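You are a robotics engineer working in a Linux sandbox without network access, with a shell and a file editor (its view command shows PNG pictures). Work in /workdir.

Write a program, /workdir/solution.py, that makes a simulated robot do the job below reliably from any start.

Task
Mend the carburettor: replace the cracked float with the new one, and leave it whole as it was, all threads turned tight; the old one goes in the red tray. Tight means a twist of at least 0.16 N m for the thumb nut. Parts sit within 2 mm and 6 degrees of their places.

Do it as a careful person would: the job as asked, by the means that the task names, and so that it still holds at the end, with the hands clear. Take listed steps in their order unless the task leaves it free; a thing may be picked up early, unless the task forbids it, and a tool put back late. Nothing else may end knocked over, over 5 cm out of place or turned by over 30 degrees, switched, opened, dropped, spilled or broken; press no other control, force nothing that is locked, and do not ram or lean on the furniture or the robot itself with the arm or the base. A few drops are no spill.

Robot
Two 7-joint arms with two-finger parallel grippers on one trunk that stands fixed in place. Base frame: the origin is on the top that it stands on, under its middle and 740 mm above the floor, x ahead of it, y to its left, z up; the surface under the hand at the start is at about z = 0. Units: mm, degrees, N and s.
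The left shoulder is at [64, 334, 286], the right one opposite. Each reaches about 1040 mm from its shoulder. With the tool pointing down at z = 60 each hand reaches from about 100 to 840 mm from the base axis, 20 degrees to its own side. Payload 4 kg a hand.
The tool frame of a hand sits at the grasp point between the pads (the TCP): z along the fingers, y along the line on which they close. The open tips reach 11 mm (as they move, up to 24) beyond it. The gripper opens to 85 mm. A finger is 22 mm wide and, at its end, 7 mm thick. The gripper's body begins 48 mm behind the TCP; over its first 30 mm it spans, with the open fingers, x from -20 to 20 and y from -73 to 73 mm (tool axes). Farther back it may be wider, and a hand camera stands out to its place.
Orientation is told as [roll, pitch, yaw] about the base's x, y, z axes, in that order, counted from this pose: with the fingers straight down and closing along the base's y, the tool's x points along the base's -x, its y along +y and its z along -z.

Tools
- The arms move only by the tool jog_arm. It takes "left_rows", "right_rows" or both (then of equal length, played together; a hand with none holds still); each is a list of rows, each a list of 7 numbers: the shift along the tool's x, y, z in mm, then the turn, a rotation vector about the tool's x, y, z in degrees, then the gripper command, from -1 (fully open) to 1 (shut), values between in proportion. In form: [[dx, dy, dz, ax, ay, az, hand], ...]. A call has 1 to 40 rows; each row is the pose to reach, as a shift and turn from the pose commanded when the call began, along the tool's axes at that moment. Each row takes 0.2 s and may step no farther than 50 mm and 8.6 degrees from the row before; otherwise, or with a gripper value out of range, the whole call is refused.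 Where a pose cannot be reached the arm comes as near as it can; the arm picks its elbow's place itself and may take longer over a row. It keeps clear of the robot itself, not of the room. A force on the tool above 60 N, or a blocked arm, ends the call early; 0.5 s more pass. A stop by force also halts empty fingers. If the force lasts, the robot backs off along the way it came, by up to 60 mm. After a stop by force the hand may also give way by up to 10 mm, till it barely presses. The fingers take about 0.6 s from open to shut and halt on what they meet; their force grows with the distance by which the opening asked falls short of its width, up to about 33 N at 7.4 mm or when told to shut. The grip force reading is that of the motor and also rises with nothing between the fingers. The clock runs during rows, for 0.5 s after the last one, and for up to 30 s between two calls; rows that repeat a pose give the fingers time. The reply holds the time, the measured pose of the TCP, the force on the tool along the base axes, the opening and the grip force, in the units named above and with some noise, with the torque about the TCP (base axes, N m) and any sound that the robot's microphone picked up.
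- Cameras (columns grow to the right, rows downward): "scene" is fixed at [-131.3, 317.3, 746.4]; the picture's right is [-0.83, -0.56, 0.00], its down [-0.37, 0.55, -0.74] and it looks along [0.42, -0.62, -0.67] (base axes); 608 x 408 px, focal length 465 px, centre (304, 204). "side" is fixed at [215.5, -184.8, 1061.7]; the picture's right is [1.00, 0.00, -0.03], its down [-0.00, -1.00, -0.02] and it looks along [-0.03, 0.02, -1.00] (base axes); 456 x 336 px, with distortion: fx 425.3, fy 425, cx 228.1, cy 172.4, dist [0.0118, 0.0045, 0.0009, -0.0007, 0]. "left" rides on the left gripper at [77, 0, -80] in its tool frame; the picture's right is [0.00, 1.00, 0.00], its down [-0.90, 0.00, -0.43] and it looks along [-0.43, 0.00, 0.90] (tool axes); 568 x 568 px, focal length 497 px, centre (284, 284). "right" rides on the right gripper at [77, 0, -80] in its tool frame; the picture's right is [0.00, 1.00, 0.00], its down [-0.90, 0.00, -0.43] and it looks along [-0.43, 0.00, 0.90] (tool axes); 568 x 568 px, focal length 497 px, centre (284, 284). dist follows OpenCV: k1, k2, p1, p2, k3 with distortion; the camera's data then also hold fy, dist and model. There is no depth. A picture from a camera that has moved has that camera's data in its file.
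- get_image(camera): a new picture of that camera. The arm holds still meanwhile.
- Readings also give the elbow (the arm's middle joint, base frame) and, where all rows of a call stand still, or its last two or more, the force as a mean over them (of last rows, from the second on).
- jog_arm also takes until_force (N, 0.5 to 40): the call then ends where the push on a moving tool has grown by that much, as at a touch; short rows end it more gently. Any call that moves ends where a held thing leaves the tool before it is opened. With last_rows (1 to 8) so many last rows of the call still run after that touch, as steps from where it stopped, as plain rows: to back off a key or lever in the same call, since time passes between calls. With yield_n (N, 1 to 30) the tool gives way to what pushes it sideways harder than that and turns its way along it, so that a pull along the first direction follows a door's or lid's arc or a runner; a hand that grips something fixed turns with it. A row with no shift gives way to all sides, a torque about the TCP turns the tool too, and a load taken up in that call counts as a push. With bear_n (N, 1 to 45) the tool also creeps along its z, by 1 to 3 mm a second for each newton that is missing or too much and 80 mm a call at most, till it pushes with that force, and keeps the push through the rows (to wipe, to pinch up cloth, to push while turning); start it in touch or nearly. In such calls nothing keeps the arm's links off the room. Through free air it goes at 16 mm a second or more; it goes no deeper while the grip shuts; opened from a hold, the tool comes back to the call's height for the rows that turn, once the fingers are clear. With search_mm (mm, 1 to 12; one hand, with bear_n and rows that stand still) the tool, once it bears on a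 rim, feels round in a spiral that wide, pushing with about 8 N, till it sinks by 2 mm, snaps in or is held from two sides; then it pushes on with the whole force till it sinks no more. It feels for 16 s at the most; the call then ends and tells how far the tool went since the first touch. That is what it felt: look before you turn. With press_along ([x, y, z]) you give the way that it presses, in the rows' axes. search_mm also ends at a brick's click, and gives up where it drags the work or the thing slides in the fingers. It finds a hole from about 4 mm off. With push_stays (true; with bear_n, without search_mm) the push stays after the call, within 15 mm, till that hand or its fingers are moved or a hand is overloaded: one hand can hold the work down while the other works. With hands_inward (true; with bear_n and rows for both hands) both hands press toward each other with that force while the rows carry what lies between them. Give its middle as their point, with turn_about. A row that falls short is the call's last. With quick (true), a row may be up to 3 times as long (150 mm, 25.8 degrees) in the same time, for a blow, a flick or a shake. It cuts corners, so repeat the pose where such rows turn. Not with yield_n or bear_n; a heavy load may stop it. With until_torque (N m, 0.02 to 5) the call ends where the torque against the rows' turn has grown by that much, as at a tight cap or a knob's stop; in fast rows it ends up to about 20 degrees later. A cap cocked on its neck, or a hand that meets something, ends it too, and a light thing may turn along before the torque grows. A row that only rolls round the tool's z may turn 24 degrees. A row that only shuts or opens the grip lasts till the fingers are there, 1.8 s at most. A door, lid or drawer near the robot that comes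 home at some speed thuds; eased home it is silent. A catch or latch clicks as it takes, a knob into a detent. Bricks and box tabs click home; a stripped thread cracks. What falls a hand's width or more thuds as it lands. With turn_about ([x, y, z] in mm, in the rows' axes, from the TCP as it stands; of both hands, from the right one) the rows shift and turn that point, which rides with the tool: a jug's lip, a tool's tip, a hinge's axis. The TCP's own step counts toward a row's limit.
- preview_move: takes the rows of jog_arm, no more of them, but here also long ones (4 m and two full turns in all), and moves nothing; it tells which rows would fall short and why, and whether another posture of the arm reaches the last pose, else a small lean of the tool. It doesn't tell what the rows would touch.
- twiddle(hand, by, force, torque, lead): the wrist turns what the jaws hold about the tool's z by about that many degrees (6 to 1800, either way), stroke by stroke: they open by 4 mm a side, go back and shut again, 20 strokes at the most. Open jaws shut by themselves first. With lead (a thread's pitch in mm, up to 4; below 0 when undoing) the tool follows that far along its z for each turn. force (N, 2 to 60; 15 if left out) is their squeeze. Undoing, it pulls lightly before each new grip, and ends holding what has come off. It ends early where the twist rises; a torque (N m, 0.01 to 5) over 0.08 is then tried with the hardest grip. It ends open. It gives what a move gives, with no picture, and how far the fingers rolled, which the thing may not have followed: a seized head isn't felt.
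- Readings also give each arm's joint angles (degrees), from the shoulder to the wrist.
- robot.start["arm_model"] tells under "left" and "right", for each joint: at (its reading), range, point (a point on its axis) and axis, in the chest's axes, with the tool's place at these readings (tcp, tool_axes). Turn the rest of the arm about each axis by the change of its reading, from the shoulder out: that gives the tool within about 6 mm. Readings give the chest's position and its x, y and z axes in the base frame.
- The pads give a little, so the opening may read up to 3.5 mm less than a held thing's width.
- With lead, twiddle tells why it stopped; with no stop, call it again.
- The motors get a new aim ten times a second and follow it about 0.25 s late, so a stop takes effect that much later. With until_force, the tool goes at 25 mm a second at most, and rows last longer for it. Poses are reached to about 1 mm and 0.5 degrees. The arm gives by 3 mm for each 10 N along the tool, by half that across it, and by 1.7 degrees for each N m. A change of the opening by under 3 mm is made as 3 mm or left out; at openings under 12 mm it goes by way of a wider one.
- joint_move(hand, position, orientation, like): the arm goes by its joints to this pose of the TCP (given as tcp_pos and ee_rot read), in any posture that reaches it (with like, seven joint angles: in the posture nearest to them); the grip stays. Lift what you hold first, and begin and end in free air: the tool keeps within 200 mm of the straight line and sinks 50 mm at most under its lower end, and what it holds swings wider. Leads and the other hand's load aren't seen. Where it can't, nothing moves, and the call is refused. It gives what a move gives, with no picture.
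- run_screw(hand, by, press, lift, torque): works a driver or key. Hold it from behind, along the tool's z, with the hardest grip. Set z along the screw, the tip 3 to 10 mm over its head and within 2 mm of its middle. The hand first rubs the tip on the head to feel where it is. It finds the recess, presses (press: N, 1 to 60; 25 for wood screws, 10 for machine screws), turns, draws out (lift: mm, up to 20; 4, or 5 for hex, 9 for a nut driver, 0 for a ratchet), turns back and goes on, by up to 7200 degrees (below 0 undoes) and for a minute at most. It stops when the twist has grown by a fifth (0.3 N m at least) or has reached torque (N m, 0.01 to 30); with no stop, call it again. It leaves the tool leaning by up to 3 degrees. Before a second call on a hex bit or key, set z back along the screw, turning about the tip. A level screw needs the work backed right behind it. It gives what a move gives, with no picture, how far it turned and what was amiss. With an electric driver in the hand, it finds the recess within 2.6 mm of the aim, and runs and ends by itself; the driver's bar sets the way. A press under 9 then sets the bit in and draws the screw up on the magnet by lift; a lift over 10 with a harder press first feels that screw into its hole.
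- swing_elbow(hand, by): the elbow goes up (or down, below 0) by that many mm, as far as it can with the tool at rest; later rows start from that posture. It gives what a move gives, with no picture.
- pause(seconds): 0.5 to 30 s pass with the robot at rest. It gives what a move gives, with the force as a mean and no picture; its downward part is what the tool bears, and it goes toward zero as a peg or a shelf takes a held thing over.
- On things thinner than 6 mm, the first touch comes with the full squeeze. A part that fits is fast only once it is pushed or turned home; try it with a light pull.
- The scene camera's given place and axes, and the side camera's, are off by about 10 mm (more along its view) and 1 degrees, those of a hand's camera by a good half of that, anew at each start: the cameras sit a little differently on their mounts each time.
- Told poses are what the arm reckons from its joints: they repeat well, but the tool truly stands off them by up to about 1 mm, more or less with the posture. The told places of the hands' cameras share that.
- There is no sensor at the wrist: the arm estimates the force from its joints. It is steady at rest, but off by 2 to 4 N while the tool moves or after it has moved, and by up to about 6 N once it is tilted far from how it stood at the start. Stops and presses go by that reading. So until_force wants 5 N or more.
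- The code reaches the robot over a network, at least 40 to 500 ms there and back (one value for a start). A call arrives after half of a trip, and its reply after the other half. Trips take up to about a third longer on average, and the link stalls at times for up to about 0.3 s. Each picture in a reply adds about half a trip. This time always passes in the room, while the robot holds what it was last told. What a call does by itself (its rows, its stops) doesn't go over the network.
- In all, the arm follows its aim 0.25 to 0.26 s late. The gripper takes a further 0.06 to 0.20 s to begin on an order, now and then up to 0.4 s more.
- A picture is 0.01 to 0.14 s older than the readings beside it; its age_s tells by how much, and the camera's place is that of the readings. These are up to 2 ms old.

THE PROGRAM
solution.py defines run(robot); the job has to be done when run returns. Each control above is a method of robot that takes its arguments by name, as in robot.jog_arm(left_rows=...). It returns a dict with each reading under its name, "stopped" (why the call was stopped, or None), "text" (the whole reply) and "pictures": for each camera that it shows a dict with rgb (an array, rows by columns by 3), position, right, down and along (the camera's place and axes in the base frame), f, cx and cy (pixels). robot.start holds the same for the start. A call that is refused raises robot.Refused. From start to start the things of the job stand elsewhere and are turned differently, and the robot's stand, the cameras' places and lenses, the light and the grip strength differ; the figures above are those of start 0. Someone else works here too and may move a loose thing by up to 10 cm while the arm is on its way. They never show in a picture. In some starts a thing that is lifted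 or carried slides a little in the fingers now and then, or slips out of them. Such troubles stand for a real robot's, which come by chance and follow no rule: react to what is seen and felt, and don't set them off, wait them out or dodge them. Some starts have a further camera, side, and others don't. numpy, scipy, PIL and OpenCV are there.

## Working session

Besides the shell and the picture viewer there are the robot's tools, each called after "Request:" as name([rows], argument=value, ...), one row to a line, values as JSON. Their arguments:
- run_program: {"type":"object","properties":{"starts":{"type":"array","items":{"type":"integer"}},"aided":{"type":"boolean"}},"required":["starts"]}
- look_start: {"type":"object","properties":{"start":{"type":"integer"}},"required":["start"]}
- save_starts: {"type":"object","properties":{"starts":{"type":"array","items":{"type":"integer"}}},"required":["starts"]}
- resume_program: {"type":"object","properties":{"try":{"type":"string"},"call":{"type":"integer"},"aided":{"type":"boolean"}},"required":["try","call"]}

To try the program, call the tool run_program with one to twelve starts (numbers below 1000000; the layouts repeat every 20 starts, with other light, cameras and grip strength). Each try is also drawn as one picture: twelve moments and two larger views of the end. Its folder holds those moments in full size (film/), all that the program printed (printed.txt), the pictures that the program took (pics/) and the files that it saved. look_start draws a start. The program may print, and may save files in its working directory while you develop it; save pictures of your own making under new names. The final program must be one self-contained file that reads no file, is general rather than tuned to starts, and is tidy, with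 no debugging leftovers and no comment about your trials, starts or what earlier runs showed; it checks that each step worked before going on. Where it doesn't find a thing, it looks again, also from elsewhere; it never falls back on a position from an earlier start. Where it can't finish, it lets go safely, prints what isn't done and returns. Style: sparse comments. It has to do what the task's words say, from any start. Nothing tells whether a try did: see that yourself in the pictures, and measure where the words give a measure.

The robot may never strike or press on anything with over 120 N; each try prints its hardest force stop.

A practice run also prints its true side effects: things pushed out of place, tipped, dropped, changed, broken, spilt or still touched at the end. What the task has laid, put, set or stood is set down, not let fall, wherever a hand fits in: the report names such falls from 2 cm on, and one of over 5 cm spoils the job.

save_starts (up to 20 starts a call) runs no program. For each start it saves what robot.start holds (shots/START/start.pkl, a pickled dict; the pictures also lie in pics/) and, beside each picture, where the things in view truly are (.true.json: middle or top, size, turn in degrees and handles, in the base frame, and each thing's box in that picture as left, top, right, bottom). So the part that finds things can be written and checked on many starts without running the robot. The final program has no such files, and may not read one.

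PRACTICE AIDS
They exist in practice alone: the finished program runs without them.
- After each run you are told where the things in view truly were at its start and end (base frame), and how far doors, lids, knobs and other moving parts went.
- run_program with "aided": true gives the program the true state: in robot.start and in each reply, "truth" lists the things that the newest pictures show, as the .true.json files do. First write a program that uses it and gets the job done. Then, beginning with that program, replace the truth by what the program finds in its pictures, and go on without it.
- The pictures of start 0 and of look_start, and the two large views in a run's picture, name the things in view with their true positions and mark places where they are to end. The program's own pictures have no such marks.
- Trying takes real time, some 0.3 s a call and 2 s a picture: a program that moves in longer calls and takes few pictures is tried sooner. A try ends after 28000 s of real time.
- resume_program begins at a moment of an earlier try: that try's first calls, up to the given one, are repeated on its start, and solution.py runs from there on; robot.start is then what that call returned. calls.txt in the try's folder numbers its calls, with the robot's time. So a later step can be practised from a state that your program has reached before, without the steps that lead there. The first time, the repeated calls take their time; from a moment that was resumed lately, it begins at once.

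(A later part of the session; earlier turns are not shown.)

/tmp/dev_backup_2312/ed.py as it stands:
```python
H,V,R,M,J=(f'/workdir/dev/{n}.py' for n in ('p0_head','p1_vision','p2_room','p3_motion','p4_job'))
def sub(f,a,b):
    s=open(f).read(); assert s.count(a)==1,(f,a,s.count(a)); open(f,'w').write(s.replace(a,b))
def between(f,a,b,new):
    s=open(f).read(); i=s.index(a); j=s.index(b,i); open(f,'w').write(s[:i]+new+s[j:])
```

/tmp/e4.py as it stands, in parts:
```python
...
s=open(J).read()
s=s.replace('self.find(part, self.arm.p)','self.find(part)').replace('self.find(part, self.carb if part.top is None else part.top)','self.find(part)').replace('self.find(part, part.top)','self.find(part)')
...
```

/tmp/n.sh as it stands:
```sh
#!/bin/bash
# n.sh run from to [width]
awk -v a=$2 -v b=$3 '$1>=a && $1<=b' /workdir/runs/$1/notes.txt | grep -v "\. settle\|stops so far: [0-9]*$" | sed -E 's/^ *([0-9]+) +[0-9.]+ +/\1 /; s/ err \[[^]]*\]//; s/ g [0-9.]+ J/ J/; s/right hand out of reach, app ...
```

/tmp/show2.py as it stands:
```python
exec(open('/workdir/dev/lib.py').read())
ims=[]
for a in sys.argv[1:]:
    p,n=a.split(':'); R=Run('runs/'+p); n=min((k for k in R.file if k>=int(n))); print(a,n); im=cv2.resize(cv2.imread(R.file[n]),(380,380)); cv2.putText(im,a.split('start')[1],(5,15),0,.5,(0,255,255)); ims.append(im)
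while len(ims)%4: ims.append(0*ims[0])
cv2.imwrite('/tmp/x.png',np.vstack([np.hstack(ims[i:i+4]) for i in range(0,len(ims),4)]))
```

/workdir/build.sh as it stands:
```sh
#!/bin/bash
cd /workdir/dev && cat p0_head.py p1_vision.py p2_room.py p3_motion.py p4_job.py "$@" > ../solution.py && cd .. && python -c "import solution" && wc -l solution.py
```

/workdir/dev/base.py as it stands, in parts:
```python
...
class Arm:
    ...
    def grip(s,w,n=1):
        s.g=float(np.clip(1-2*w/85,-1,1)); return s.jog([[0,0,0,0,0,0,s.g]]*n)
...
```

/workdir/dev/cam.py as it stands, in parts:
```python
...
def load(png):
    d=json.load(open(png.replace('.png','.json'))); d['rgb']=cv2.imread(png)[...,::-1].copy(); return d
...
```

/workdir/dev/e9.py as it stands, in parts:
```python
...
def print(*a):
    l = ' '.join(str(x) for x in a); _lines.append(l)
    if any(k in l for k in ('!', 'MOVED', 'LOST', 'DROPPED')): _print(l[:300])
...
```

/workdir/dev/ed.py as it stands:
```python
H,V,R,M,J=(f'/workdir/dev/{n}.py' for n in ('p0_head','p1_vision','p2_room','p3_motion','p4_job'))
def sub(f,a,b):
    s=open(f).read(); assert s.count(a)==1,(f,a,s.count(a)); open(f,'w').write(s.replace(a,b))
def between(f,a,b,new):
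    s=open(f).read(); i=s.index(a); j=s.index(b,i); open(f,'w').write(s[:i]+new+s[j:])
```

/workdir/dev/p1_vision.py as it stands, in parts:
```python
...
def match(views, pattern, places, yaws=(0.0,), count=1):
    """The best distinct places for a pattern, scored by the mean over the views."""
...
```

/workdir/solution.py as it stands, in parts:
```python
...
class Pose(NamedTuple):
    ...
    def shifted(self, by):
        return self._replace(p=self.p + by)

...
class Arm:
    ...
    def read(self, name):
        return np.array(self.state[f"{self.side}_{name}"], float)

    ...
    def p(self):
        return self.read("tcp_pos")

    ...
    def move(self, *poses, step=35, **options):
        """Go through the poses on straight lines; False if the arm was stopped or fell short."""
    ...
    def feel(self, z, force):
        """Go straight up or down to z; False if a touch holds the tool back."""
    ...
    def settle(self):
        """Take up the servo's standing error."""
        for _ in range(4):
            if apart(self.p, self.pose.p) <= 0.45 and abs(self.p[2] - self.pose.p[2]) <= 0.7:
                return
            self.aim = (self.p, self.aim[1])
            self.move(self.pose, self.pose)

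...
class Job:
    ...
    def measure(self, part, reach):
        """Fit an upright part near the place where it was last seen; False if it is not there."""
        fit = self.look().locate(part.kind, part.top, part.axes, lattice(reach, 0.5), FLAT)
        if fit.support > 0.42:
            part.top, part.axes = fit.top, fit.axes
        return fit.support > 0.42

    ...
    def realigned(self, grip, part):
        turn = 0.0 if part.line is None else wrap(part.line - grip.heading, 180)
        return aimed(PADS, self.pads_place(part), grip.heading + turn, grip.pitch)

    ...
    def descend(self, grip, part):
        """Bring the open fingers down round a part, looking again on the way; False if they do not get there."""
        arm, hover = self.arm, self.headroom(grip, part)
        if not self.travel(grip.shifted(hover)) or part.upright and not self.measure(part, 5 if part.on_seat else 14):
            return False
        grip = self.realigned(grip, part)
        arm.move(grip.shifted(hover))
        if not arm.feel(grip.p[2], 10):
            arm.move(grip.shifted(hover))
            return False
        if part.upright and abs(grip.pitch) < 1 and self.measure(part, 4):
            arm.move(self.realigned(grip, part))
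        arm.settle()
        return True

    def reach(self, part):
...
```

```bash
cd /workdir; /tmp/n.sh 039_start143 296 335 200; echo; /tmp/n.sh 039_start156 322 352 200; python /tmp/show2.py 039_start143:300 039_start143:304 039_start143:311 039_start143:316 039_start156:324 039_start156:328 039_start156:336 039_start156:345
```

```text
297 . measure baffle ring 14 -> True top [335.9 -224.4 9. ] yaw 21.2 s0.95 true [335.0, -225.0, 5.0] yaw -159.0 tilt 0
299 . feel 24.5 10 -> True at [337.1 -223.8 24.4] tw 30 w 40.6 F [-0.2 -1.1 0.2] J [9 34 -16 134 34 16 -4]
301 . measure baffle ring 4 -> True top [337.6 -226.6 9. ] yaw 21.2 s0.43 true [370.0, -135.0, 5.0] yaw -159.0 tilt 0
308 . shut kind -> False at [338.2 -226.7 25.2] tw 30 w 40.2 F [-1.8 -0.3 -0.5] J [8 34 -16 134 34 16 -3]
308 < take baffle ring -> False 
308 > take baffle ring
309 . travel P[337.6 -226.6 69.5] h35 l0 p0 -> True at [337.8 -226.8 70.2] tw 15 w 40.2 F [2. -1.1 1.3] J [3 26 -22 132 24 25 -9]
311 . measure baffle ring 14 -> True top [351.3 -236.6 9. ] yaw 21.2 s0.43 true [370.0, -135.0, 5.0] yaw -159.0 tilt 0
313 . feel 24.5 10 -> True at [351.8 -236.7 24.7] tw 18 w 40.2 F [0.4 -1.7 0.1] J [7 34 -14 132 29 16 -11]
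315 . measure baffle ring 4 -> False top [351.3 -236.6 9. ] yaw 21.2 s0.38 
321 . shut kind -> False at [352. -236.9 24.9] tw 18 w 40.2 F [-0.1 -1.4 1.1] J [7 34 -14 132 29 16 -11]
321 < take baffle ring -> False 
321 > take baffle ring
322 . travel P[351.3 -236.6 69.5] h48 l0 p0 -> True at [351.6 -236.8 69.4] tw 30 w 40.2 F [1.3 0.5 -0.6] J [-2 28 -26 130 27 26 2]
324 . measure baffle ring 14 -> False top [351.3 -236.6 9. ] yaw 21.2 s0.33 true [370.0, -135.0, 5.0] yaw -159.0 tilt 0
324 > find baffle ring
325 . travel P[368.4 -230.7 124.1] h18 l0 p0 -> True at [368.5 -231.1 124.5] tw -0 w 40.2 F [0.7 -0.3 0.9] J [-2 21 -25 124 14 38 -14]
327 . recognise [351.3 -236.6 0. ] F[356.8 -246.7 12.7] t68 s-0.28
328 . travel P[455.3 -205.3 309.2] h18 l0 p0 -> True at [454.9 -206.1 309.5] tw -0 w 40.2 F [0.1 -2.5 -0.7] J [-5 17 -30 88 9 77 -8]
331 . travel P[383.9 -125.1 124.1] h32 l0 p0 -> True at [383.3 -126. 124.3] tw -0 w 40.2 F [-0.1 -0.6 0.6] J [11 28 -29 113 19 44 -19]
333 . recognise [368.8 -135.1 0. ] F[370.6 -134.3 9. ] t0 s0.90
333 < find baffle ring -> None top [370.6 -134.3 9. ] tilt 0 line None true [370.0, -135.0, 5.0] yaw -159.0 tilt 0
334 . travel P[370.6 -134.3 69.5] h-43 l0 p0 -> True at [369.6 -134.6 69.4] tw -75 w 40.2 F [0.5 -0.2 0.4] J [26 30 -8 120 7 30 -82]

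322 . travel P[367.1 -180. 83. ] h26 l0 p0 -> True at [367.5 -179.7 83.2] tw -0 w 84.8 F [-1.6 0.3 -2. ] J [8 28 -24 123 21 32 -21]
324 . measure cover 14 -> True top [367.5 -179.9 36. ] yaw 25.9 s0.92 true [367.0, -179.0, 20.0] yaw -154.0 tilt 0
326 . feel 38.0 10 -> True at [368.2 -179.6 40.5] tw -0 w 85.5 F [-1.6 0.9 5.8] J [12 34 -19 125 27 24 -27]
328 . measure cover 4 -> False top [367.5 -179.9 36. ] yaw 25.9 s0.03 true [400.0, -250.0, 20.0] yaw -153.0 tilt 0
334 . shut kind -> False at [364.9 -180.4 31.6] tw -0 w 85.2 F [-1.2 1.2 0.1] J [13 35 -18 126 28 22 -27]
334 < take cover -> False 
334 > take cover
339 . travel P[367.5 -179.9 83. ] h26 l0 p0 -> True at [367.8 -179.5 83.1] tw -0 w 85.2 F [-1.5 -0.1 -0.6] J [7 29 -25 123 22 32 -22]
341 . measure cover 14 -> False top [367.5 -179.9 36. ] yaw 25.9 s0.02 true [406.0, -259.0, 20.0] yaw -132.0 tilt 0
341 > find cover
342 . travel P[457.4 -136.8 310.2] h26 l0 p0 -> True at [456.3 -136.3 310.4] tw 0 w 85.2 F [-2.4 2.1 -0.8] J [3 22 -34 83 12 79 -11]
344 . recognise [367.5 -179.9 0. ] F[406.1 -201.4 41. ] t57 s-0.10
345 . travel P[463.3 -135.7 309.1] h26 l0 p0 -> True at [461.9 -135.3 309.2] tw 0 w 85.2 F [-1.4 0.5 0.6] J [3 23 -34 82 12 79 -11]
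348 . travel P[495.7 -243.9 310.2] h11 l0 p0 -> True at [494.6 -244. 310. ] tw 0 w 85.2 F [-1.4 -0.1 -0.7] J [-8 21 -28 83 10 79 -9]
350 . recognise [397.8 -262.7 0. ] F[405.9 -258.7 36. ] t0 s0.87
350 < find cover -> None top [405.9 -258.7 36. ] tilt 0 line 47.25902428705985 true [406.0, -259.0, 20.0] yaw -132.0 tilt 0
351 . travel P[405.9 -258.7 83. ] h47 l0 p0 -> True at [405.1 -257.4 82.7] tw 36 w 85.2 F [-1.8 1.8 0.4] J [-8 30 -26 121 23 34 12]
039_start143:300 301
039_start143:304 311
039_start143:311 311
039_start143:316 324
039_start156:324 324
039_start156:328 328
039_start156:336 341
039_start156:345 347
```

View /tmp/x.png

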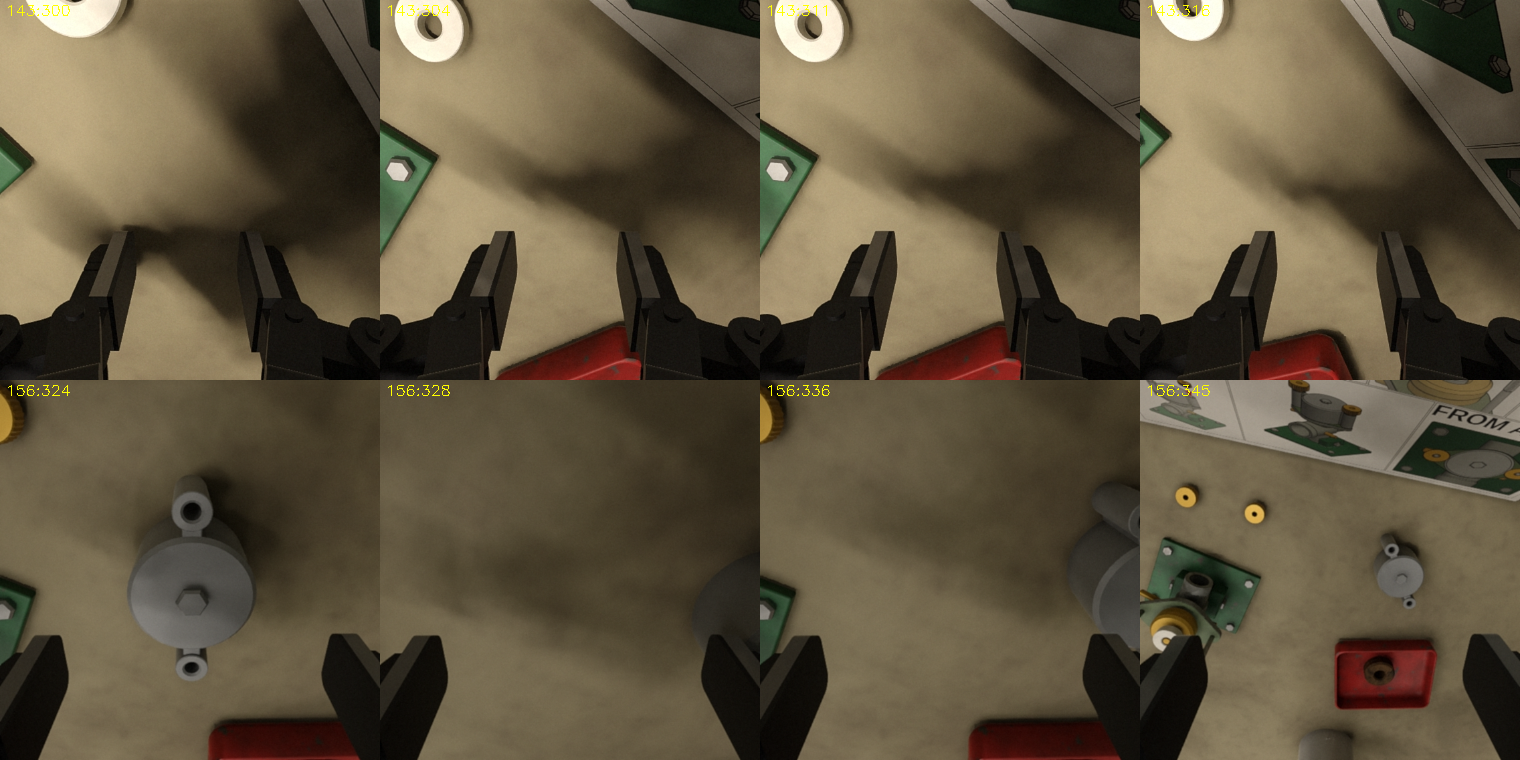

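```bash
cd /workdir; cat > /tmp/t3.py <<'E'
import re,glob,collections,numpy as np
S=collections.defaultdict(list)
for f in sorted(glob.glob('/workdir/runs/0[23][0-9]_start*/notes.txt')):
    if int(f.split('/')[-2][:3])<24: continue
    for l in open(f):
        m=re.match(r'\s*(\d+).*\. (measure|gauge) ([a-z ]+?) ?(\d*) -> (\w+) top \[([^\]]*)\] yaw \S+ s([\d.]+) true \[([^\]]*)\] yaw \S+ tilt (\d+)',l)
        if not m: continue
        top=np.array(m[6].split(),float); tr=np.array(m[8].split(','),float); ok=np.hypot(*(top-tr)[:2])<3.5 and (int(m[9])<5 or int(m[9])>175 and ('float' in m[3] or 'ring' in m[3]))
        name=m[3].replace('first ','').replace('second ','')
        S[name,m[2]+m[4],ok].append((float(m[7]),f.split('/')[-2][:3]+':'+f.split('start')[1][:-10]+':'+m[1]))
for k in sorted(S):
    v=sorted(S[k]); print(k,len(v),'median',v[len(v)//2][0], v[:5] if k[2] else v[::-1][:6])
E
python /tmp/t3.py
```

```text
('baffle ring', 'measure14', np.False_) 9 median 0.11 [(0.43, '039:143:311'), (0.33, '039:143:324'), (0.21, '024:74:606'), (0.15, '039:158:309'), (0.11, '030:103:299'), (0.06, '036:131:400')]
('baffle ring', 'measure14', True) 124 median 0.98 [(0.9, '024:77:598'), (0.9, '030:109:296'), (0.91, '024:77:559'), (0.91, '030:109:245'), (0.92, '039:143:242')]
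('baffle ring', 'measure4', np.False_) 1 median 0.43 [(0.43, '039:143:301')]
('baffle ring', 'measure4', True) 151 median 0.92 [(0.52, '024:84:743'), (0.69, '039:158:325'), (0.75, '024:72:273'), (0.79, '030:104:429'), (0.8, '024:72:378')]
('baffle ring', 'measure5', False) 1 median 0.35 [(0.35, '024:77:277')]
('baffle ring', 'measure5', True) 48 median 0.96 [(0.7, '024:84:739'), (0.89, '030:109:231'), (0.91, '024:74:252'), (0.91, '024:81:278'), (0.92, '024:76:269')]
('cover', 'measure14', False) 17 median 0.44 [(0.78, '024:74:667'), (0.57, '038:140:454'), (0.56, '038:140:383'), (0.55, '038:140:466'), (0.54, '038:140:393'), (0.53, '038:143:404')]
('cover', 'measure14', True) 193 median 0.95 [(0.48, '038:144:276'), (0.62, '038:144:343'), (0.67, '038:142:332'), (0.82, '024:84:542'), (0.82, '038:149:609')]
('cover', 'measure4', False) 5 median 0.42 [(0.66, '024:74:671'), (0.47, '038:143:340'), (0.42, '038:143:408'), (0.39, '038:149:511'), (0.03, '039:156:328')]
('cover', 'measure4', True) 240 median 0.76 [(0.42, '038:144:280'), (0.55, '024:81:615'), (0.55, '036:112:230'), (0.57, '036:130:481'), (0.58, '036:130:207')]
('cover', 'measure5', True) 84 median 0.71 [(0.52, '036:130:203'), (0.55, '024:81:256'), (0.58, '030:108:206'), (0.58, '039:152:209'), (0.58, '039:158:212')]
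('cracked float', 'measure14', True) 28 median 0.9 [(0.49, '024:73:595'), (0.76, '036:116:265'), (0.82, '029:73:94'), (0.83, '036:116:281'), (0.83, '036:116:324')]
('cracked float', 'measure16', True) 38 median 0.96 [(0.88, '030:100:270'), (0.88, '036:119:292'), (0.9, '030:104:364'), (0.91, '030:105:261'), (0.91, '039:153:279')]
('cracked float', 'measure4', True) 56 median 0.76 [(0.63, '024:81:323'), (0.65, '036:130:265'), (0.66, '024:81:300'), (0.67, '039:156:246'), (0.68, '024:78:298')]
('cracked float', 'measure5', True) 46 median 0.78 [(0.65, '030:105:241'), (0.68, '024:81:296'), (0.68, '036:130:261'), (0.69, '024:74:292'), (0.71, '024:72:289')]
('new float', 'measure14', True) 82 median 0.97 [(0.74, '036:130:288'), (0.8, '024:72:338'), (0.8, '039:152:268'), (0.81, '036:130:301'), (0.83, '024:81:751')]
('new float', 'measure4', True) 104 median 0.88 [(0.72, '039:156:292'), (0.73, '024:78:362'), (0.74, '030:107:301'), (0.76, '024:81:734'), (0.76, '030:109:291')]
('new float', 'measure5', True) 8 median 0.78 [(0.73, '024:81:730'), (0.74, '024:74:518'), (0.74, '024:75:981'), (0.77, '024:76:569'), (0.78, '024:78:531')]
('nut', 'gauge', True) 1754 median 0.93 [(0.46, '038:149:196'), (0.47, '030:107:419'), (0.47, '039:147:547'), (0.47, '039:152:366'), (0.47, '039:152:429')]
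('nut', 'measure14', np.False_) 2 median 0.08 [(0.08, '030:108:441'), (0.07, '024:81:230')]
('nut', 'measure14', True) 195 median 0.97 [(0.79, '024:73:139'), (0.8, '024:81:252'), (0.82, '030:104:621'), (0.84, '036:119:372'), (0.85, '039:145:464')]
('nut', 'measure4', True) 250 median 0.96 [(0.85, '036:113:51'), (0.87, '030:104:225'), (0.87, '039:158:473'), (0.9, '036:118:487'), (0.9, '038:149:133')]
('nut', 'measure5', True) 161 median 0.9 [(0.78, '030:107:118'), (0.78, '039:152:121'), (0.79, '039:154:34'), (0.8, '030:107:565'), (0.8, '039:156:36')]
```

```bash
cd /workdir; cat > /tmp/e.py <<'E'
exec(open('/workdir/dev/ed.py').read())
sub(J,'''        if not arm.feel(grip.p[2], 10):
            arm.move(grip.shifted(hover))
            return False
        if part.upright and abs(grip.pitch) < 1 and self.measure(part, 4):
            arm.move(self.realigned(grip, part))
        arm.settle()
        return True
''','''        there = arm.feel(grip.p[2], 10)
        if there and part.upright and abs(grip.pitch) < 1:
            if self.measure(part, 4):
                arm.move(self.realigned(grip, part))
            else:
                there = part.on_seat
        if there:
            arm.settle()
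        else:
            arm.move(grip.shifted(hover))
        return there
''')
E
python /tmp/e.py; ./build.sh; awk 'length>120' solution.py; python -m pyflakes solution.py 2>&1 | head; python - <<'E'
import ast,re,collections
src=open('/workdir/solution.py').read(); t=ast.parse(src)
words=collections.Counter(re.findall(r'[A-Za-z_]\w*',src))
defs=set()
for n in ast.walk(t):
    if isinstance(n,(ast.FunctionDef,ast.ClassDef)): defs.add(n.name)
    if isinstance(n,ast.Name) and isinstance(n.ctx,ast.Store): defs.add(n.id)
    if isinstance(n,ast.Attribute) and isinstance(n.ctx,ast.Store): defs.add(n.attr)
    if isinstance(n,ast.alias): defs.add(n.asname or n.name)
print('used once:',[d for d in defs if words[d]<2])
E
grep -n "open(\|truth\|pickle\|print(\|import " solution.py; grep -n "#" solution.py | cut -c1-150
```

```text
1536 solution.py
python3.13: No module named pyflakes
used once: ['__post_init__', 'run']
2:import itertools
3:from contextlib import suppress
4:from dataclasses import dataclass, replace
5:from functools import cached_property, partial
6:from typing import NamedTuple
8:import cv2
9:import numpy as np
10:from scipy.optimize import least_squares
11:from scipy.spatial import ConvexHull
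12:from scipy.spatial.distance import cdist
13:from scipy.spatial.transform import Rotation
1532:        print("The float is replaced and both nuts are tight.")
1534:        print(f"Stopped: {trouble}. Not done: " + "; ".join(name for name, _ in steps))
74:# ---------------------------------------------------------------- the parts
77:WHOLE, NEAR, FAR, FLANK = 0.0, 0.12, -0.12, 0.72  # how squarely a rim has to face the eye to show
84:    seat: float  # height of its top when fitted
85:    lead: float  # how far over its seat it meets its post or stud
86:    grip: float  # height of the TCP over its top
88:    face: tuple  # two radii within its top face
89:    barrels: tuple  # its body: radius, depth from, depth to, offset
90:    rims: tuple  # its edges as seen from above: radius, depth, what shows of it, offset
92:    lies: tuple = ((0, 0), (90, 0))  # tilts and rolls at which it can rest
93:    pitches: tuple = (-42, 52)  # how far the hand can pitch at it without touching the table
94:    flip: float = 80.0  # the least turn that gets it off its head
182:# ---------------------------------------------------------------- pictures
394:# ---------------------------------------------------------------- colour patterns
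470:# ---------------------------------------------------------------- free space
599:# ---------------------------------------------------------------- the arm
784:# ---------------------------------------------------------------- the job
834:        self.top, self.axes = None, np.eye(3)  # as last seen; no top while it is held or lost
835:        self.seat, self.seat_yaw = None, 0.0  # its top when fitted with the hand's heading there, and its own
836:        self.hold = None  # from its first grip on
902:    # ------------------------------------------------------------ getting about
958:    # ------------------------------------------------------------ looking
1203:    # ------------------------------------------------------------ taking
1359:    # ------------------------------------------------------------ putting down
1436:    # ------------------------------------------------------------ fitting
```

View /workdir/runs/039_start154/film.png

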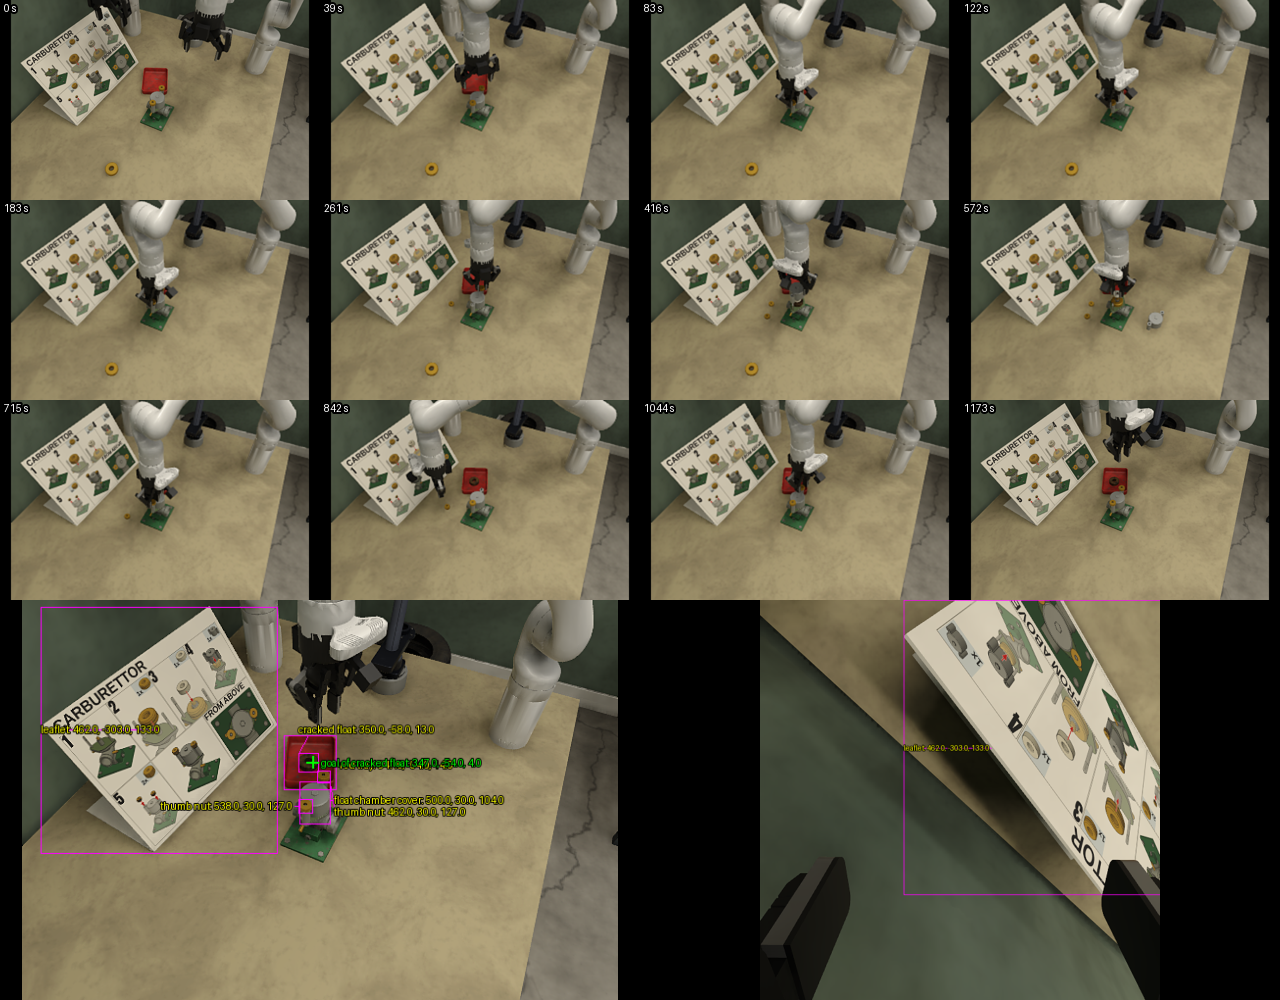

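Request:
run_program(starts=[200,201,202,203,204,205,206,207,208,209])

```text
start 200: the program ran to its end; ended at 974 s after 561 calls; force stops 0; side effects: none; picture: runs/040_start200/film.png
truly, at the start (base frame, mm): new float middle [249.0, 70.0, 9.0], turned 170.0 degrees; float chamber cover middle [320.0, -150.0, 104.0], turned -90.0 degrees; thumb nut middle [320.0, -112.0, 127.0], turned -90.0 degrees; thumb nut middle [320.0, -188.0, 127.0], turned -90.0 degrees; red tray top [216.0, -403.0, 4.0], turned -123.0 degrees; leaflet middle [526.0, -123.0, 133.0], turned -92.0 degrees; red tray middle [216.0, -403.0, 14.0], turned -123.0 degrees
truly, at the end (base frame, mm): new float middle [320.0, -150.0, 93.0], turned -164.0 degrees; float chamber cover middle [319.0, -150.0, 104.0], turned -90.0 degrees; thumb nut middle [320.0, -112.0, 127.0], turned 53.0 degrees; thumb nut middle [320.0, -188.0, 127.0], turned -45.0 degrees; cracked float middle [219.0, -401.0, 13.0], turned 157.0 degrees; red tray top [216.0, -403.0, 4.0], turned -123.0 degrees; leaflet middle [526.0, -123.0, 133.0], turned -92.0 degrees; red tray middle [216.0, -403.0, 14.0], turned -123.0 degrees
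The float is replaced and both nuts are tight.

start 201: the program ran to its end; ended at 1100 s after 626 calls; force stops 0; side effects: none; picture: runs/040_start201/film.png
truly, at the start (base frame, mm): new float middle [221.0, 7.0, 9.0], turned -51.0 degrees; float chamber cover middle [320.0, -150.0, 104.0], turned -90.0 degrees; thumb nut middle [320.0, -112.0, 127.0], turned -90.0 degrees; thumb nut middle [320.0, -188.0, 127.0], turned -90.0 degrees; red tray top [402.0, -443.0, 4.0], turned -82.0 degrees; red tray middle [402.0, -443.0, 14.0], turned -82.0 degrees; leaflet middle [650.0, -196.0, 133.0], turned -74.0 degrees
truly, at the end (base frame, mm): new float middle [320.0, -150.0, 93.0], turned -25.0 degrees; float chamber cover middle [320.0, -150.0, 104.0], turned -90.0 degrees; thumb nut middle [320.0, -112.0, 127.0], turned 57.0 degrees; thumb nut middle [320.0, -188.0, 127.0], turned 150.0 degrees; cracked float middle [398.0, -442.0, 13.0], turned 167.0 degrees; red tray top [402.0, -443.0, 4.0], turned -82.0 degrees; leaflet middle [650.0, -196.0, 133.0], turned -74.0 degrees; red tray middle [402.0, -443.0, 14.0], turned -82.0 degrees
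The float is replaced and both nuts are tight.

start 202: the program ran to its end; ended at 1270 s after 578 calls; force stops 0; side effects: none; picture: runs/040_start202/film.png
truly, at the start (base frame, mm): new float middle [321.0, 87.0, 9.0], turned -22.0 degrees; float chamber cover middle [320.0, -100.0, 104.0], turned -90.0 degrees; thumb nut middle [320.0, -62.0, 127.0], turned -90.0 degrees; thumb nut middle [320.0, -138.0, 127.0], turned -90.0 degrees; red tray top [298.0, -289.0, 4.0], turned -124.0 degrees; leaflet middle [590.0, -203.0, 133.0], turned -84.0 degrees; red tray middle [298.0, -289.0, 14.0], turned -124.0 degrees
truly, at the end (base frame, mm): new float middle [320.0, -99.0, 93.0], turned 10.0 degrees; float chamber cover middle [320.0, -100.0, 104.0], turned -90.0 degrees; thumb nut middle [320.0, -62.0, 127.0], turned 25.0 degrees; thumb nut middle [320.0, -138.0, 127.0], turned 26.0 degrees; cracked float middle [298.0, -283.0, 13.0], turned -34.0 degrees; red tray top [298.0, -289.0, 4.0], turned -124.0 degrees; red tray middle [298.0, -289.0, 14.0], turned -124.0 degrees; leaflet middle [590.0, -203.0, 133.0], turned -84.0 degrees
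The float is replaced and both nuts are tight.

start 203: the program ran to its end; ended at 1297 s after 598 calls; force stops 0; side effects: none; picture: runs/040_start203/film.png
truly, at the start (base frame, mm): new float middle [126.0, 51.0, 9.0], turned 130.0 degrees; float chamber cover middle [270.0, -100.0, 104.0], turned -90.0 degrees; thumb nut middle [270.0, -62.0, 127.0], turned -90.0 degrees; thumb nut middle [270.0, -138.0, 127.0], turned -90.0 degrees; red tray top [214.0, -349.0, 4.0], turned -113.0 degrees; leaflet middle [511.0, -204.0, 133.0], turned -90.0 degrees; red tray middle [214.0, -349.0, 14.0], turned -113.0 degrees
truly, at the end (base frame, mm): new float middle [270.0, -99.0, 93.0], turned 140.0 degrees; float chamber cover middle [270.0, -100.0, 104.0], turned -90.0 degrees; thumb nut middle [270.0, -62.0, 127.0], turned 33.0 degrees; thumb nut middle [270.0, -138.0, 127.0], turned 30.0 degrees; cracked float middle [213.0, -352.0, 13.0], turned -37.0 degrees; red tray top [214.0, -349.0, 4.0], turned -113.0 degrees; leaflet middle [511.0, -204.0, 133.0], turned -90.0 degrees; red tray middle [214.0, -349.0, 14.0], turned -113.0 degrees
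The float is replaced and both nuts are tight.

start 204: the program ran to its end; ended at 1061 s after 577 calls; force stops 0; side effects: none; picture: runs/040_start204/film.png
truly, at the start (base frame, mm): new float middle [469.0, -89.0, 9.0], turned 24.0 degrees; float chamber cover middle [550.0, 20.0, 104.0], turned 0.0 degrees; thumb nut middle [512.0, 20.0, 127.0], turned 0.0 degrees; thumb nut middle [588.0, 20.0, 127.0], turned 0.0 degrees; red tray top [725.0, -98.0, 4.0], turned 6.0 degrees; leaflet middle [494.0, 300.0, 133.0], turned -9.0 degrees
truly, at the end (base frame, mm): new float middle [551.0, 20.0, 93.0], turned 23.0 degrees; float chamber cover middle [550.0, 21.0, 104.0], turned 0.0 degrees; thumb nut middle [512.0, 20.0, 127.0], turned 174.0 degrees; thumb nut middle [588.0, 20.0, 127.0], turned 165.0 degrees; cracked float middle [725.0, -98.0, 13.0], turned 79.0 degrees; red tray top [725.0, -98.0, 4.0], turned 6.0 degrees; leaflet middle [494.0, 300.0, 133.0], turned -9.0 degrees; red tray middle [725.0, -98.0, 14.0], turned 6.0 degrees
The float is replaced and both nuts are tight.

start 205: the program ran to its end; ended at 991 s after 572 calls; force stops 0; side effects: none; picture: runs/040_start205/film.png
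truly, at the start (base frame, mm): new float middle [406.0, -89.0, 9.0], turned 109.0 degrees; float chamber cover middle [320.0, -200.0, 104.0], turned -90.0 degrees; thumb nut middle [320.0, -162.0, 127.0], turned -90.0 degrees; thumb nut middle [320.0, -238.0, 127.0], turned -90.0 degrees; red tray top [230.0, -383.0, 4.0], turned -107.0 degrees; leaflet middle [584.0, -317.0, 133.0], turned -96.0 degrees; red tray middle [230.0, -383.0, 14.0], turned -107.0 degrees
truly, at the end (base frame, mm): new float middle [320.0, -200.0, 93.0], turned -165.0 degrees; float chamber cover middle [321.0, -200.0, 104.0], turned -90.0 degrees; thumb nut middle [320.0, -162.0, 127.0], turned 121.0 degrees; thumb nut middle [320.0, -238.0, 127.0], turned 43.0 degrees; cracked float middle [234.0, -383.0, 13.0], turned 163.0 degrees; red tray top [230.0, -383.0, 4.0], turned -107.0 degrees; red tray middle [230.0, -383.0, 14.0], turned -107.0 degrees; leaflet middle [584.0, -317.0, 133.0], turned -96.0 degrees
The float is replaced and both nuts are tight.

start 206: the program ran to its end; ended at 1076 s after 586 calls; force stops 0; side effects: none; picture: runs/040_start206/film.png
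truly, at the start (base frame, mm): new float middle [172.0, 201.0, 9.0], turned 154.0 degrees; float chamber cover middle [262.0, -21.0, 104.0], turned -45.0 degrees; thumb nut middle [235.0, 6.0, 127.0], turned -45.0 degrees; thumb nut middle [288.0, -48.0, 127.0], turned -45.0 degrees; red tray top [311.0, -193.0, 4.0], turned -72.0 degrees; leaflet middle [505.0, 194.0, 133.0], turned -26.0 degrees; red tray middle [311.0, -193.0, 14.0], turned -72.0 degrees
truly, at the end (base frame, mm): new float middle [262.0, -22.0, 93.0], turned -149.0 degrees; float chamber cover middle [262.0, -22.0, 104.0], turned -45.0 degrees; thumb nut middle [235.0, 6.0, 127.0], turned 105.0 degrees; thumb nut middle [288.0, -48.0, 127.0], turned 15.0 degrees; cracked float middle [308.0, -193.0, 13.0], turned -131.0 degrees; red tray top [311.0, -193.0, 4.0], turned -72.0 degrees; red tray middle [311.0, -193.0, 14.0], turned -72.0 degrees; leaflet middle [505.0, 194.0, 133.0], turned -26.0 degrees
The float is replaced and both nuts are tight.

start 207: the program ran to its end; ended at 1058 s after 585 calls; force stops 0; side effects: none; picture: runs/040_start207/film.png
truly, at the start (base frame, mm): new float middle [138.0, 60.0, 9.0], turned 72.0 degrees; float chamber cover middle [270.0, -50.0, 104.0], turned -90.0 degrees; thumb nut middle [270.0, -12.0, 127.0], turned -90.0 degrees; thumb nut middle [270.0, -88.0, 127.0], turned -90.0 degrees; red tray top [211.0, -281.0, 4.0], turned -112.0 degrees; leaflet middle [530.0, -60.0, 133.0], turned -84.0 degrees; red tray middle [211.0, -281.0, 14.0], turned -112.0 degrees
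truly, at the end (base frame, mm): new float middle [270.0, -49.0, 93.0], turned 84.0 degrees; float chamber cover middle [271.0, -50.0, 104.0], turned -90.0 degrees; thumb nut middle [270.0, -12.0, 127.0], turned 37.0 degrees; thumb nut middle [270.0, -88.0, 127.0], turned 43.0 degrees; cracked float middle [218.0, -280.0, 13.0], turned -19.0 degrees; red tray top [211.0, -281.0, 4.0], turned -112.0 degrees; leaflet middle [530.0, -60.0, 133.0], turned -84.0 degrees; red tray middle [211.0, -281.0, 14.0], turned -112.0 degrees
The float is replaced and both nuts are tight.

start 208: the program ran to its end; ended at 1110 s after 562 calls; force stops 0; side effects: none; picture: runs/040_start208/film.png
truly, at the start (base frame, mm): new float middle [236.0, 63.0, 9.0], turned 14.0 degrees; float chamber cover middle [320.0, -150.0, 104.0], turned -90.0 degrees; thumb nut middle [320.0, -112.0, 127.0], turned -90.0 degrees; thumb nut middle [320.0, -188.0, 127.0], turned -90.0 degrees; red tray top [294.0, -399.0, 4.0], turned -115.0 degrees; leaflet middle [623.0, -108.0, 133.0], turned -110.0 degrees; red tray middle [294.0, -399.0, 14.0], turned -115.0 degrees
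truly, at the end (base frame, mm): new float middle [320.0, -150.0, 93.0], turned 37.0 degrees; float chamber cover middle [320.0, -150.0, 104.0], turned -90.0 degrees; thumb nut middle [320.0, -112.0, 127.0], turned 45.0 degrees; thumb nut middle [320.0, -188.0, 127.0], turned 38.0 degrees; cracked float middle [298.0, -400.0, 13.0], turned 179.0 degrees; red tray top [294.0, -399.0, 4.0], turned -115.0 degrees; red tray middle [294.0, -399.0, 14.0], turned -115.0 degrees; leaflet middle [623.0, -108.0, 133.0], turned -110.0 degrees
The float is replaced and both nuts are tight.

start 209: the program ran to its end; ended at 1037 s after 579 calls; force stops 0; side effects: none; picture: runs/040_start209/film.png
truly, at the start (base frame, mm): new float middle [466.0, -89.0, 9.0], turned 101.0 degrees; float chamber cover middle [450.0, 20.0, 104.0], turned 0.0 degrees; thumb nut middle [412.0, 20.0, 127.0], turned 0.0 degrees; thumb nut middle [488.0, 20.0, 127.0], turned 0.0 degrees; red tray top [753.0, 56.0, 4.0], turned -37.0 degrees; leaflet middle [386.0, 252.0, 133.0], turned 15.0 degrees
truly, at the end (base frame, mm): new float middle [451.0, 20.0, 93.0], turned 160.0 degrees; float chamber cover middle [451.0, 21.0, 104.0], turned 0.0 degrees; thumb nut middle [412.0, 20.0, 127.0], turned 120.0 degrees; thumb nut middle [488.0, 20.0, 127.0], turned 153.0 degrees; cracked float middle [744.0, 50.0, 13.0], turned 50.0 degrees; red tray top [753.0, 56.0, 4.0], turned -37.0 degrees; leaflet middle [386.0, 252.0, 133.0], turned 15.0 degrees
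The float is replaced and both nuts are tight.
```

```bash
cd /workdir; ls runs/040_start201 runs/040_start201/film; tail -22 runs/040_start201/calls.txt | cut -c1-260; for s in 200 201 202 203 204 205 206 207 208 209; do echo "$s twiddles: $(grep -c twiddle runs/040_start$s/calls.txt) left-tool: $(grep -c 'left the tool' runs/040_start$s/calls.txt) thud: $(grep -c thud runs/040_start$s/calls.txt) crack: $(grep -ci crack runs/040_start$s/calls.txt) scene pics: $(ls runs/040_start$s/pics | grep -c 'scene.png')"; done; ls runs/040_start201/pics | head -14; cat runs/040_start201/pics/$(ls runs/040_start201/pics | grep right.json | sed -n 30p)
```

```text
runs/040_start201:
calls.txt
film
film.png
pics
printed.txt
solution.py

runs/040_start201/film:
00_0s.png
01_34s.png
02_65s.png
03_117s.png
04_172s.png
05_251s.png
06_361s.png
07_500s.png
08_659s.png
09_822s.png
10_964s.png
11_1100s.png
605 1059.4 s jog_arm
606 1060.3 s jog_arm
607 1061.3 s jog_arm
608 1062.3 s jog_arm
609 1074.0 s twiddle
610 1075.0 s jog_arm
611 1075.7 s jog_arm
612 1075.8 s get_image
613 1078.4 s jog_arm
614 1079.2 s jog_arm
615 1079.3 s get_image
616 1080.1 s jog_arm
617 1083.1 s jog_arm
618 1083.8 s jog_arm
619 1083.9 s get_image
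620 1084.8 s jog_arm
621 1085.8 s jog_arm
622 1096.8 s twiddle
623 1097.6 s jog_arm
624 1098.4 s jog_arm
625 1098.4 s get_image
626 1100.4 s jog_arm
200 twiddles: 2 left-tool: 0 thud: 0 crack: 0 scene pics: 4
201 twiddles: 2 left-tool: 0 thud: 0 crack: 0 scene pics: 4
202 twiddles: 2 left-tool: 0 thud: 0 crack: 0 scene pics: 4
203 twiddles: 2 left-tool: 0 thud: 0 crack: 0 scene pics: 4
204 twiddles: 2 left-tool: 0 thud: 0 crack: 0 scene pics: 4
205 twiddles: 2 left-tool: 0 thud: 0 crack: 0 scene pics: 4
206 twiddles: 2 left-tool: 0 thud: 0 crack: 0 scene pics: 4
207 twiddles: 2 left-tool: 0 thud: 0 crack: 0 scene pics: 4
208 twiddles: 2 left-tool: 0 thud: 0 crack: 0 scene pics: 4
209 twiddles: 2 left-tool: 0 thud: 0 crack: 0 scene pics: 4
000_left.json
000_left.png
000_right.json
000_right.png
000_scene.json
000_scene.png
000_side.json
000_side.png
008_right.json
008_right.png
012_right.json
012_right.png
016_right.json
016_right.png
{"position": [266.1, -134.4, 228.6], "right": [0.7233, 0.6906, 0.0049], "down": [0.6222, -0.6549, 0.4289], "along": [0.2994, -0.3071, -0.9033], "f": 496.6, "cx": 284.0, "cy": 284.0, "age_s": 0.033}
```

```bash
cd /workdir; cat > dev/audit.py <<'E'
import sys,glob,json,os,cv2,numpy as np
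rings=[];searches=[]
for r in sys.argv[1:]:
    fs=sorted((f for f in glob.glob(f'runs/{r}/pics/*.png') if not os.path.basename(f).startswith('000')),key=lambda f:int(os.path.basename(f).split('_')[0]))
    ns=[int(l.split()[0]) for l in open(f'runs/{r}/calls.txt') if 'get_image' in l]
    assert len(ns)==len(fs),(len(ns),len(fs))
    P=[(n,f,np.array(json.load(open(f[:-4]+'.json'))['position'])) for n,f in zip(ns,fs)]
    k0=[i for i,p in enumerate(P) if 'scene' in p[1]][2]
    hand=[p for p in P[k0+1:] if 'scene' not in p[1]]
    def tile(p):
        im=cv2.resize(cv2.imread(p[1]),(300,300)); cv2.putText(im,f'{r[-3:]}:{p[0]}',(5,18),0,.6,(0,255,255),2); return im
    c=[b for a,b in zip(hand,hand[1:]) if abs(b[2][2]-234.5)<4 and abs(a[2][2]-238)<4 and b[0]-a[0]>6 and 250<b[0]]
    rings.append(tile(c[0]) if c else np.zeros((300,300,3),np.uint8))
    hi=[i for i,p in enumerate(hand) if p[2][2]>345 and hand[i-1][2][2]<=345]
    print(r,'ring looks',[p[0] for p in c][:4],'wide looks',[hand[i][0] for i in hi])
    for i in hi: searches.append(np.hstack([tile(hand[j]) for j in (i-3,i-2,i-1,i,i+1)]))
while len(rings)%5: rings.append(0*rings[0])
cv2.imwrite('/tmp/x.png',np.vstack([np.hstack(rings[i:i+5]) for i in range(0,len(rings),5)]))
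if searches: cv2.imwrite('/tmp/y.png',np.vstack(searches))
E
python dev/audit.py $(cd runs; ls -d 040_*)
```

```text
040_start200 ring looks [304] wide looks []
040_start201 ring looks [310] wide looks [444]
040_start202 ring looks [312] wide looks []
040_start203 ring looks [325] wide looks []
040_start204 ring looks [320] wide looks []
040_start205 ring looks [312] wide looks []
040_start206 ring looks [335] wide looks [235]
040_start207 ring looks [323] wide looks [299]
040_start208 ring looks [309] wide looks []
040_start209 ring looks [319] wide looks []
```

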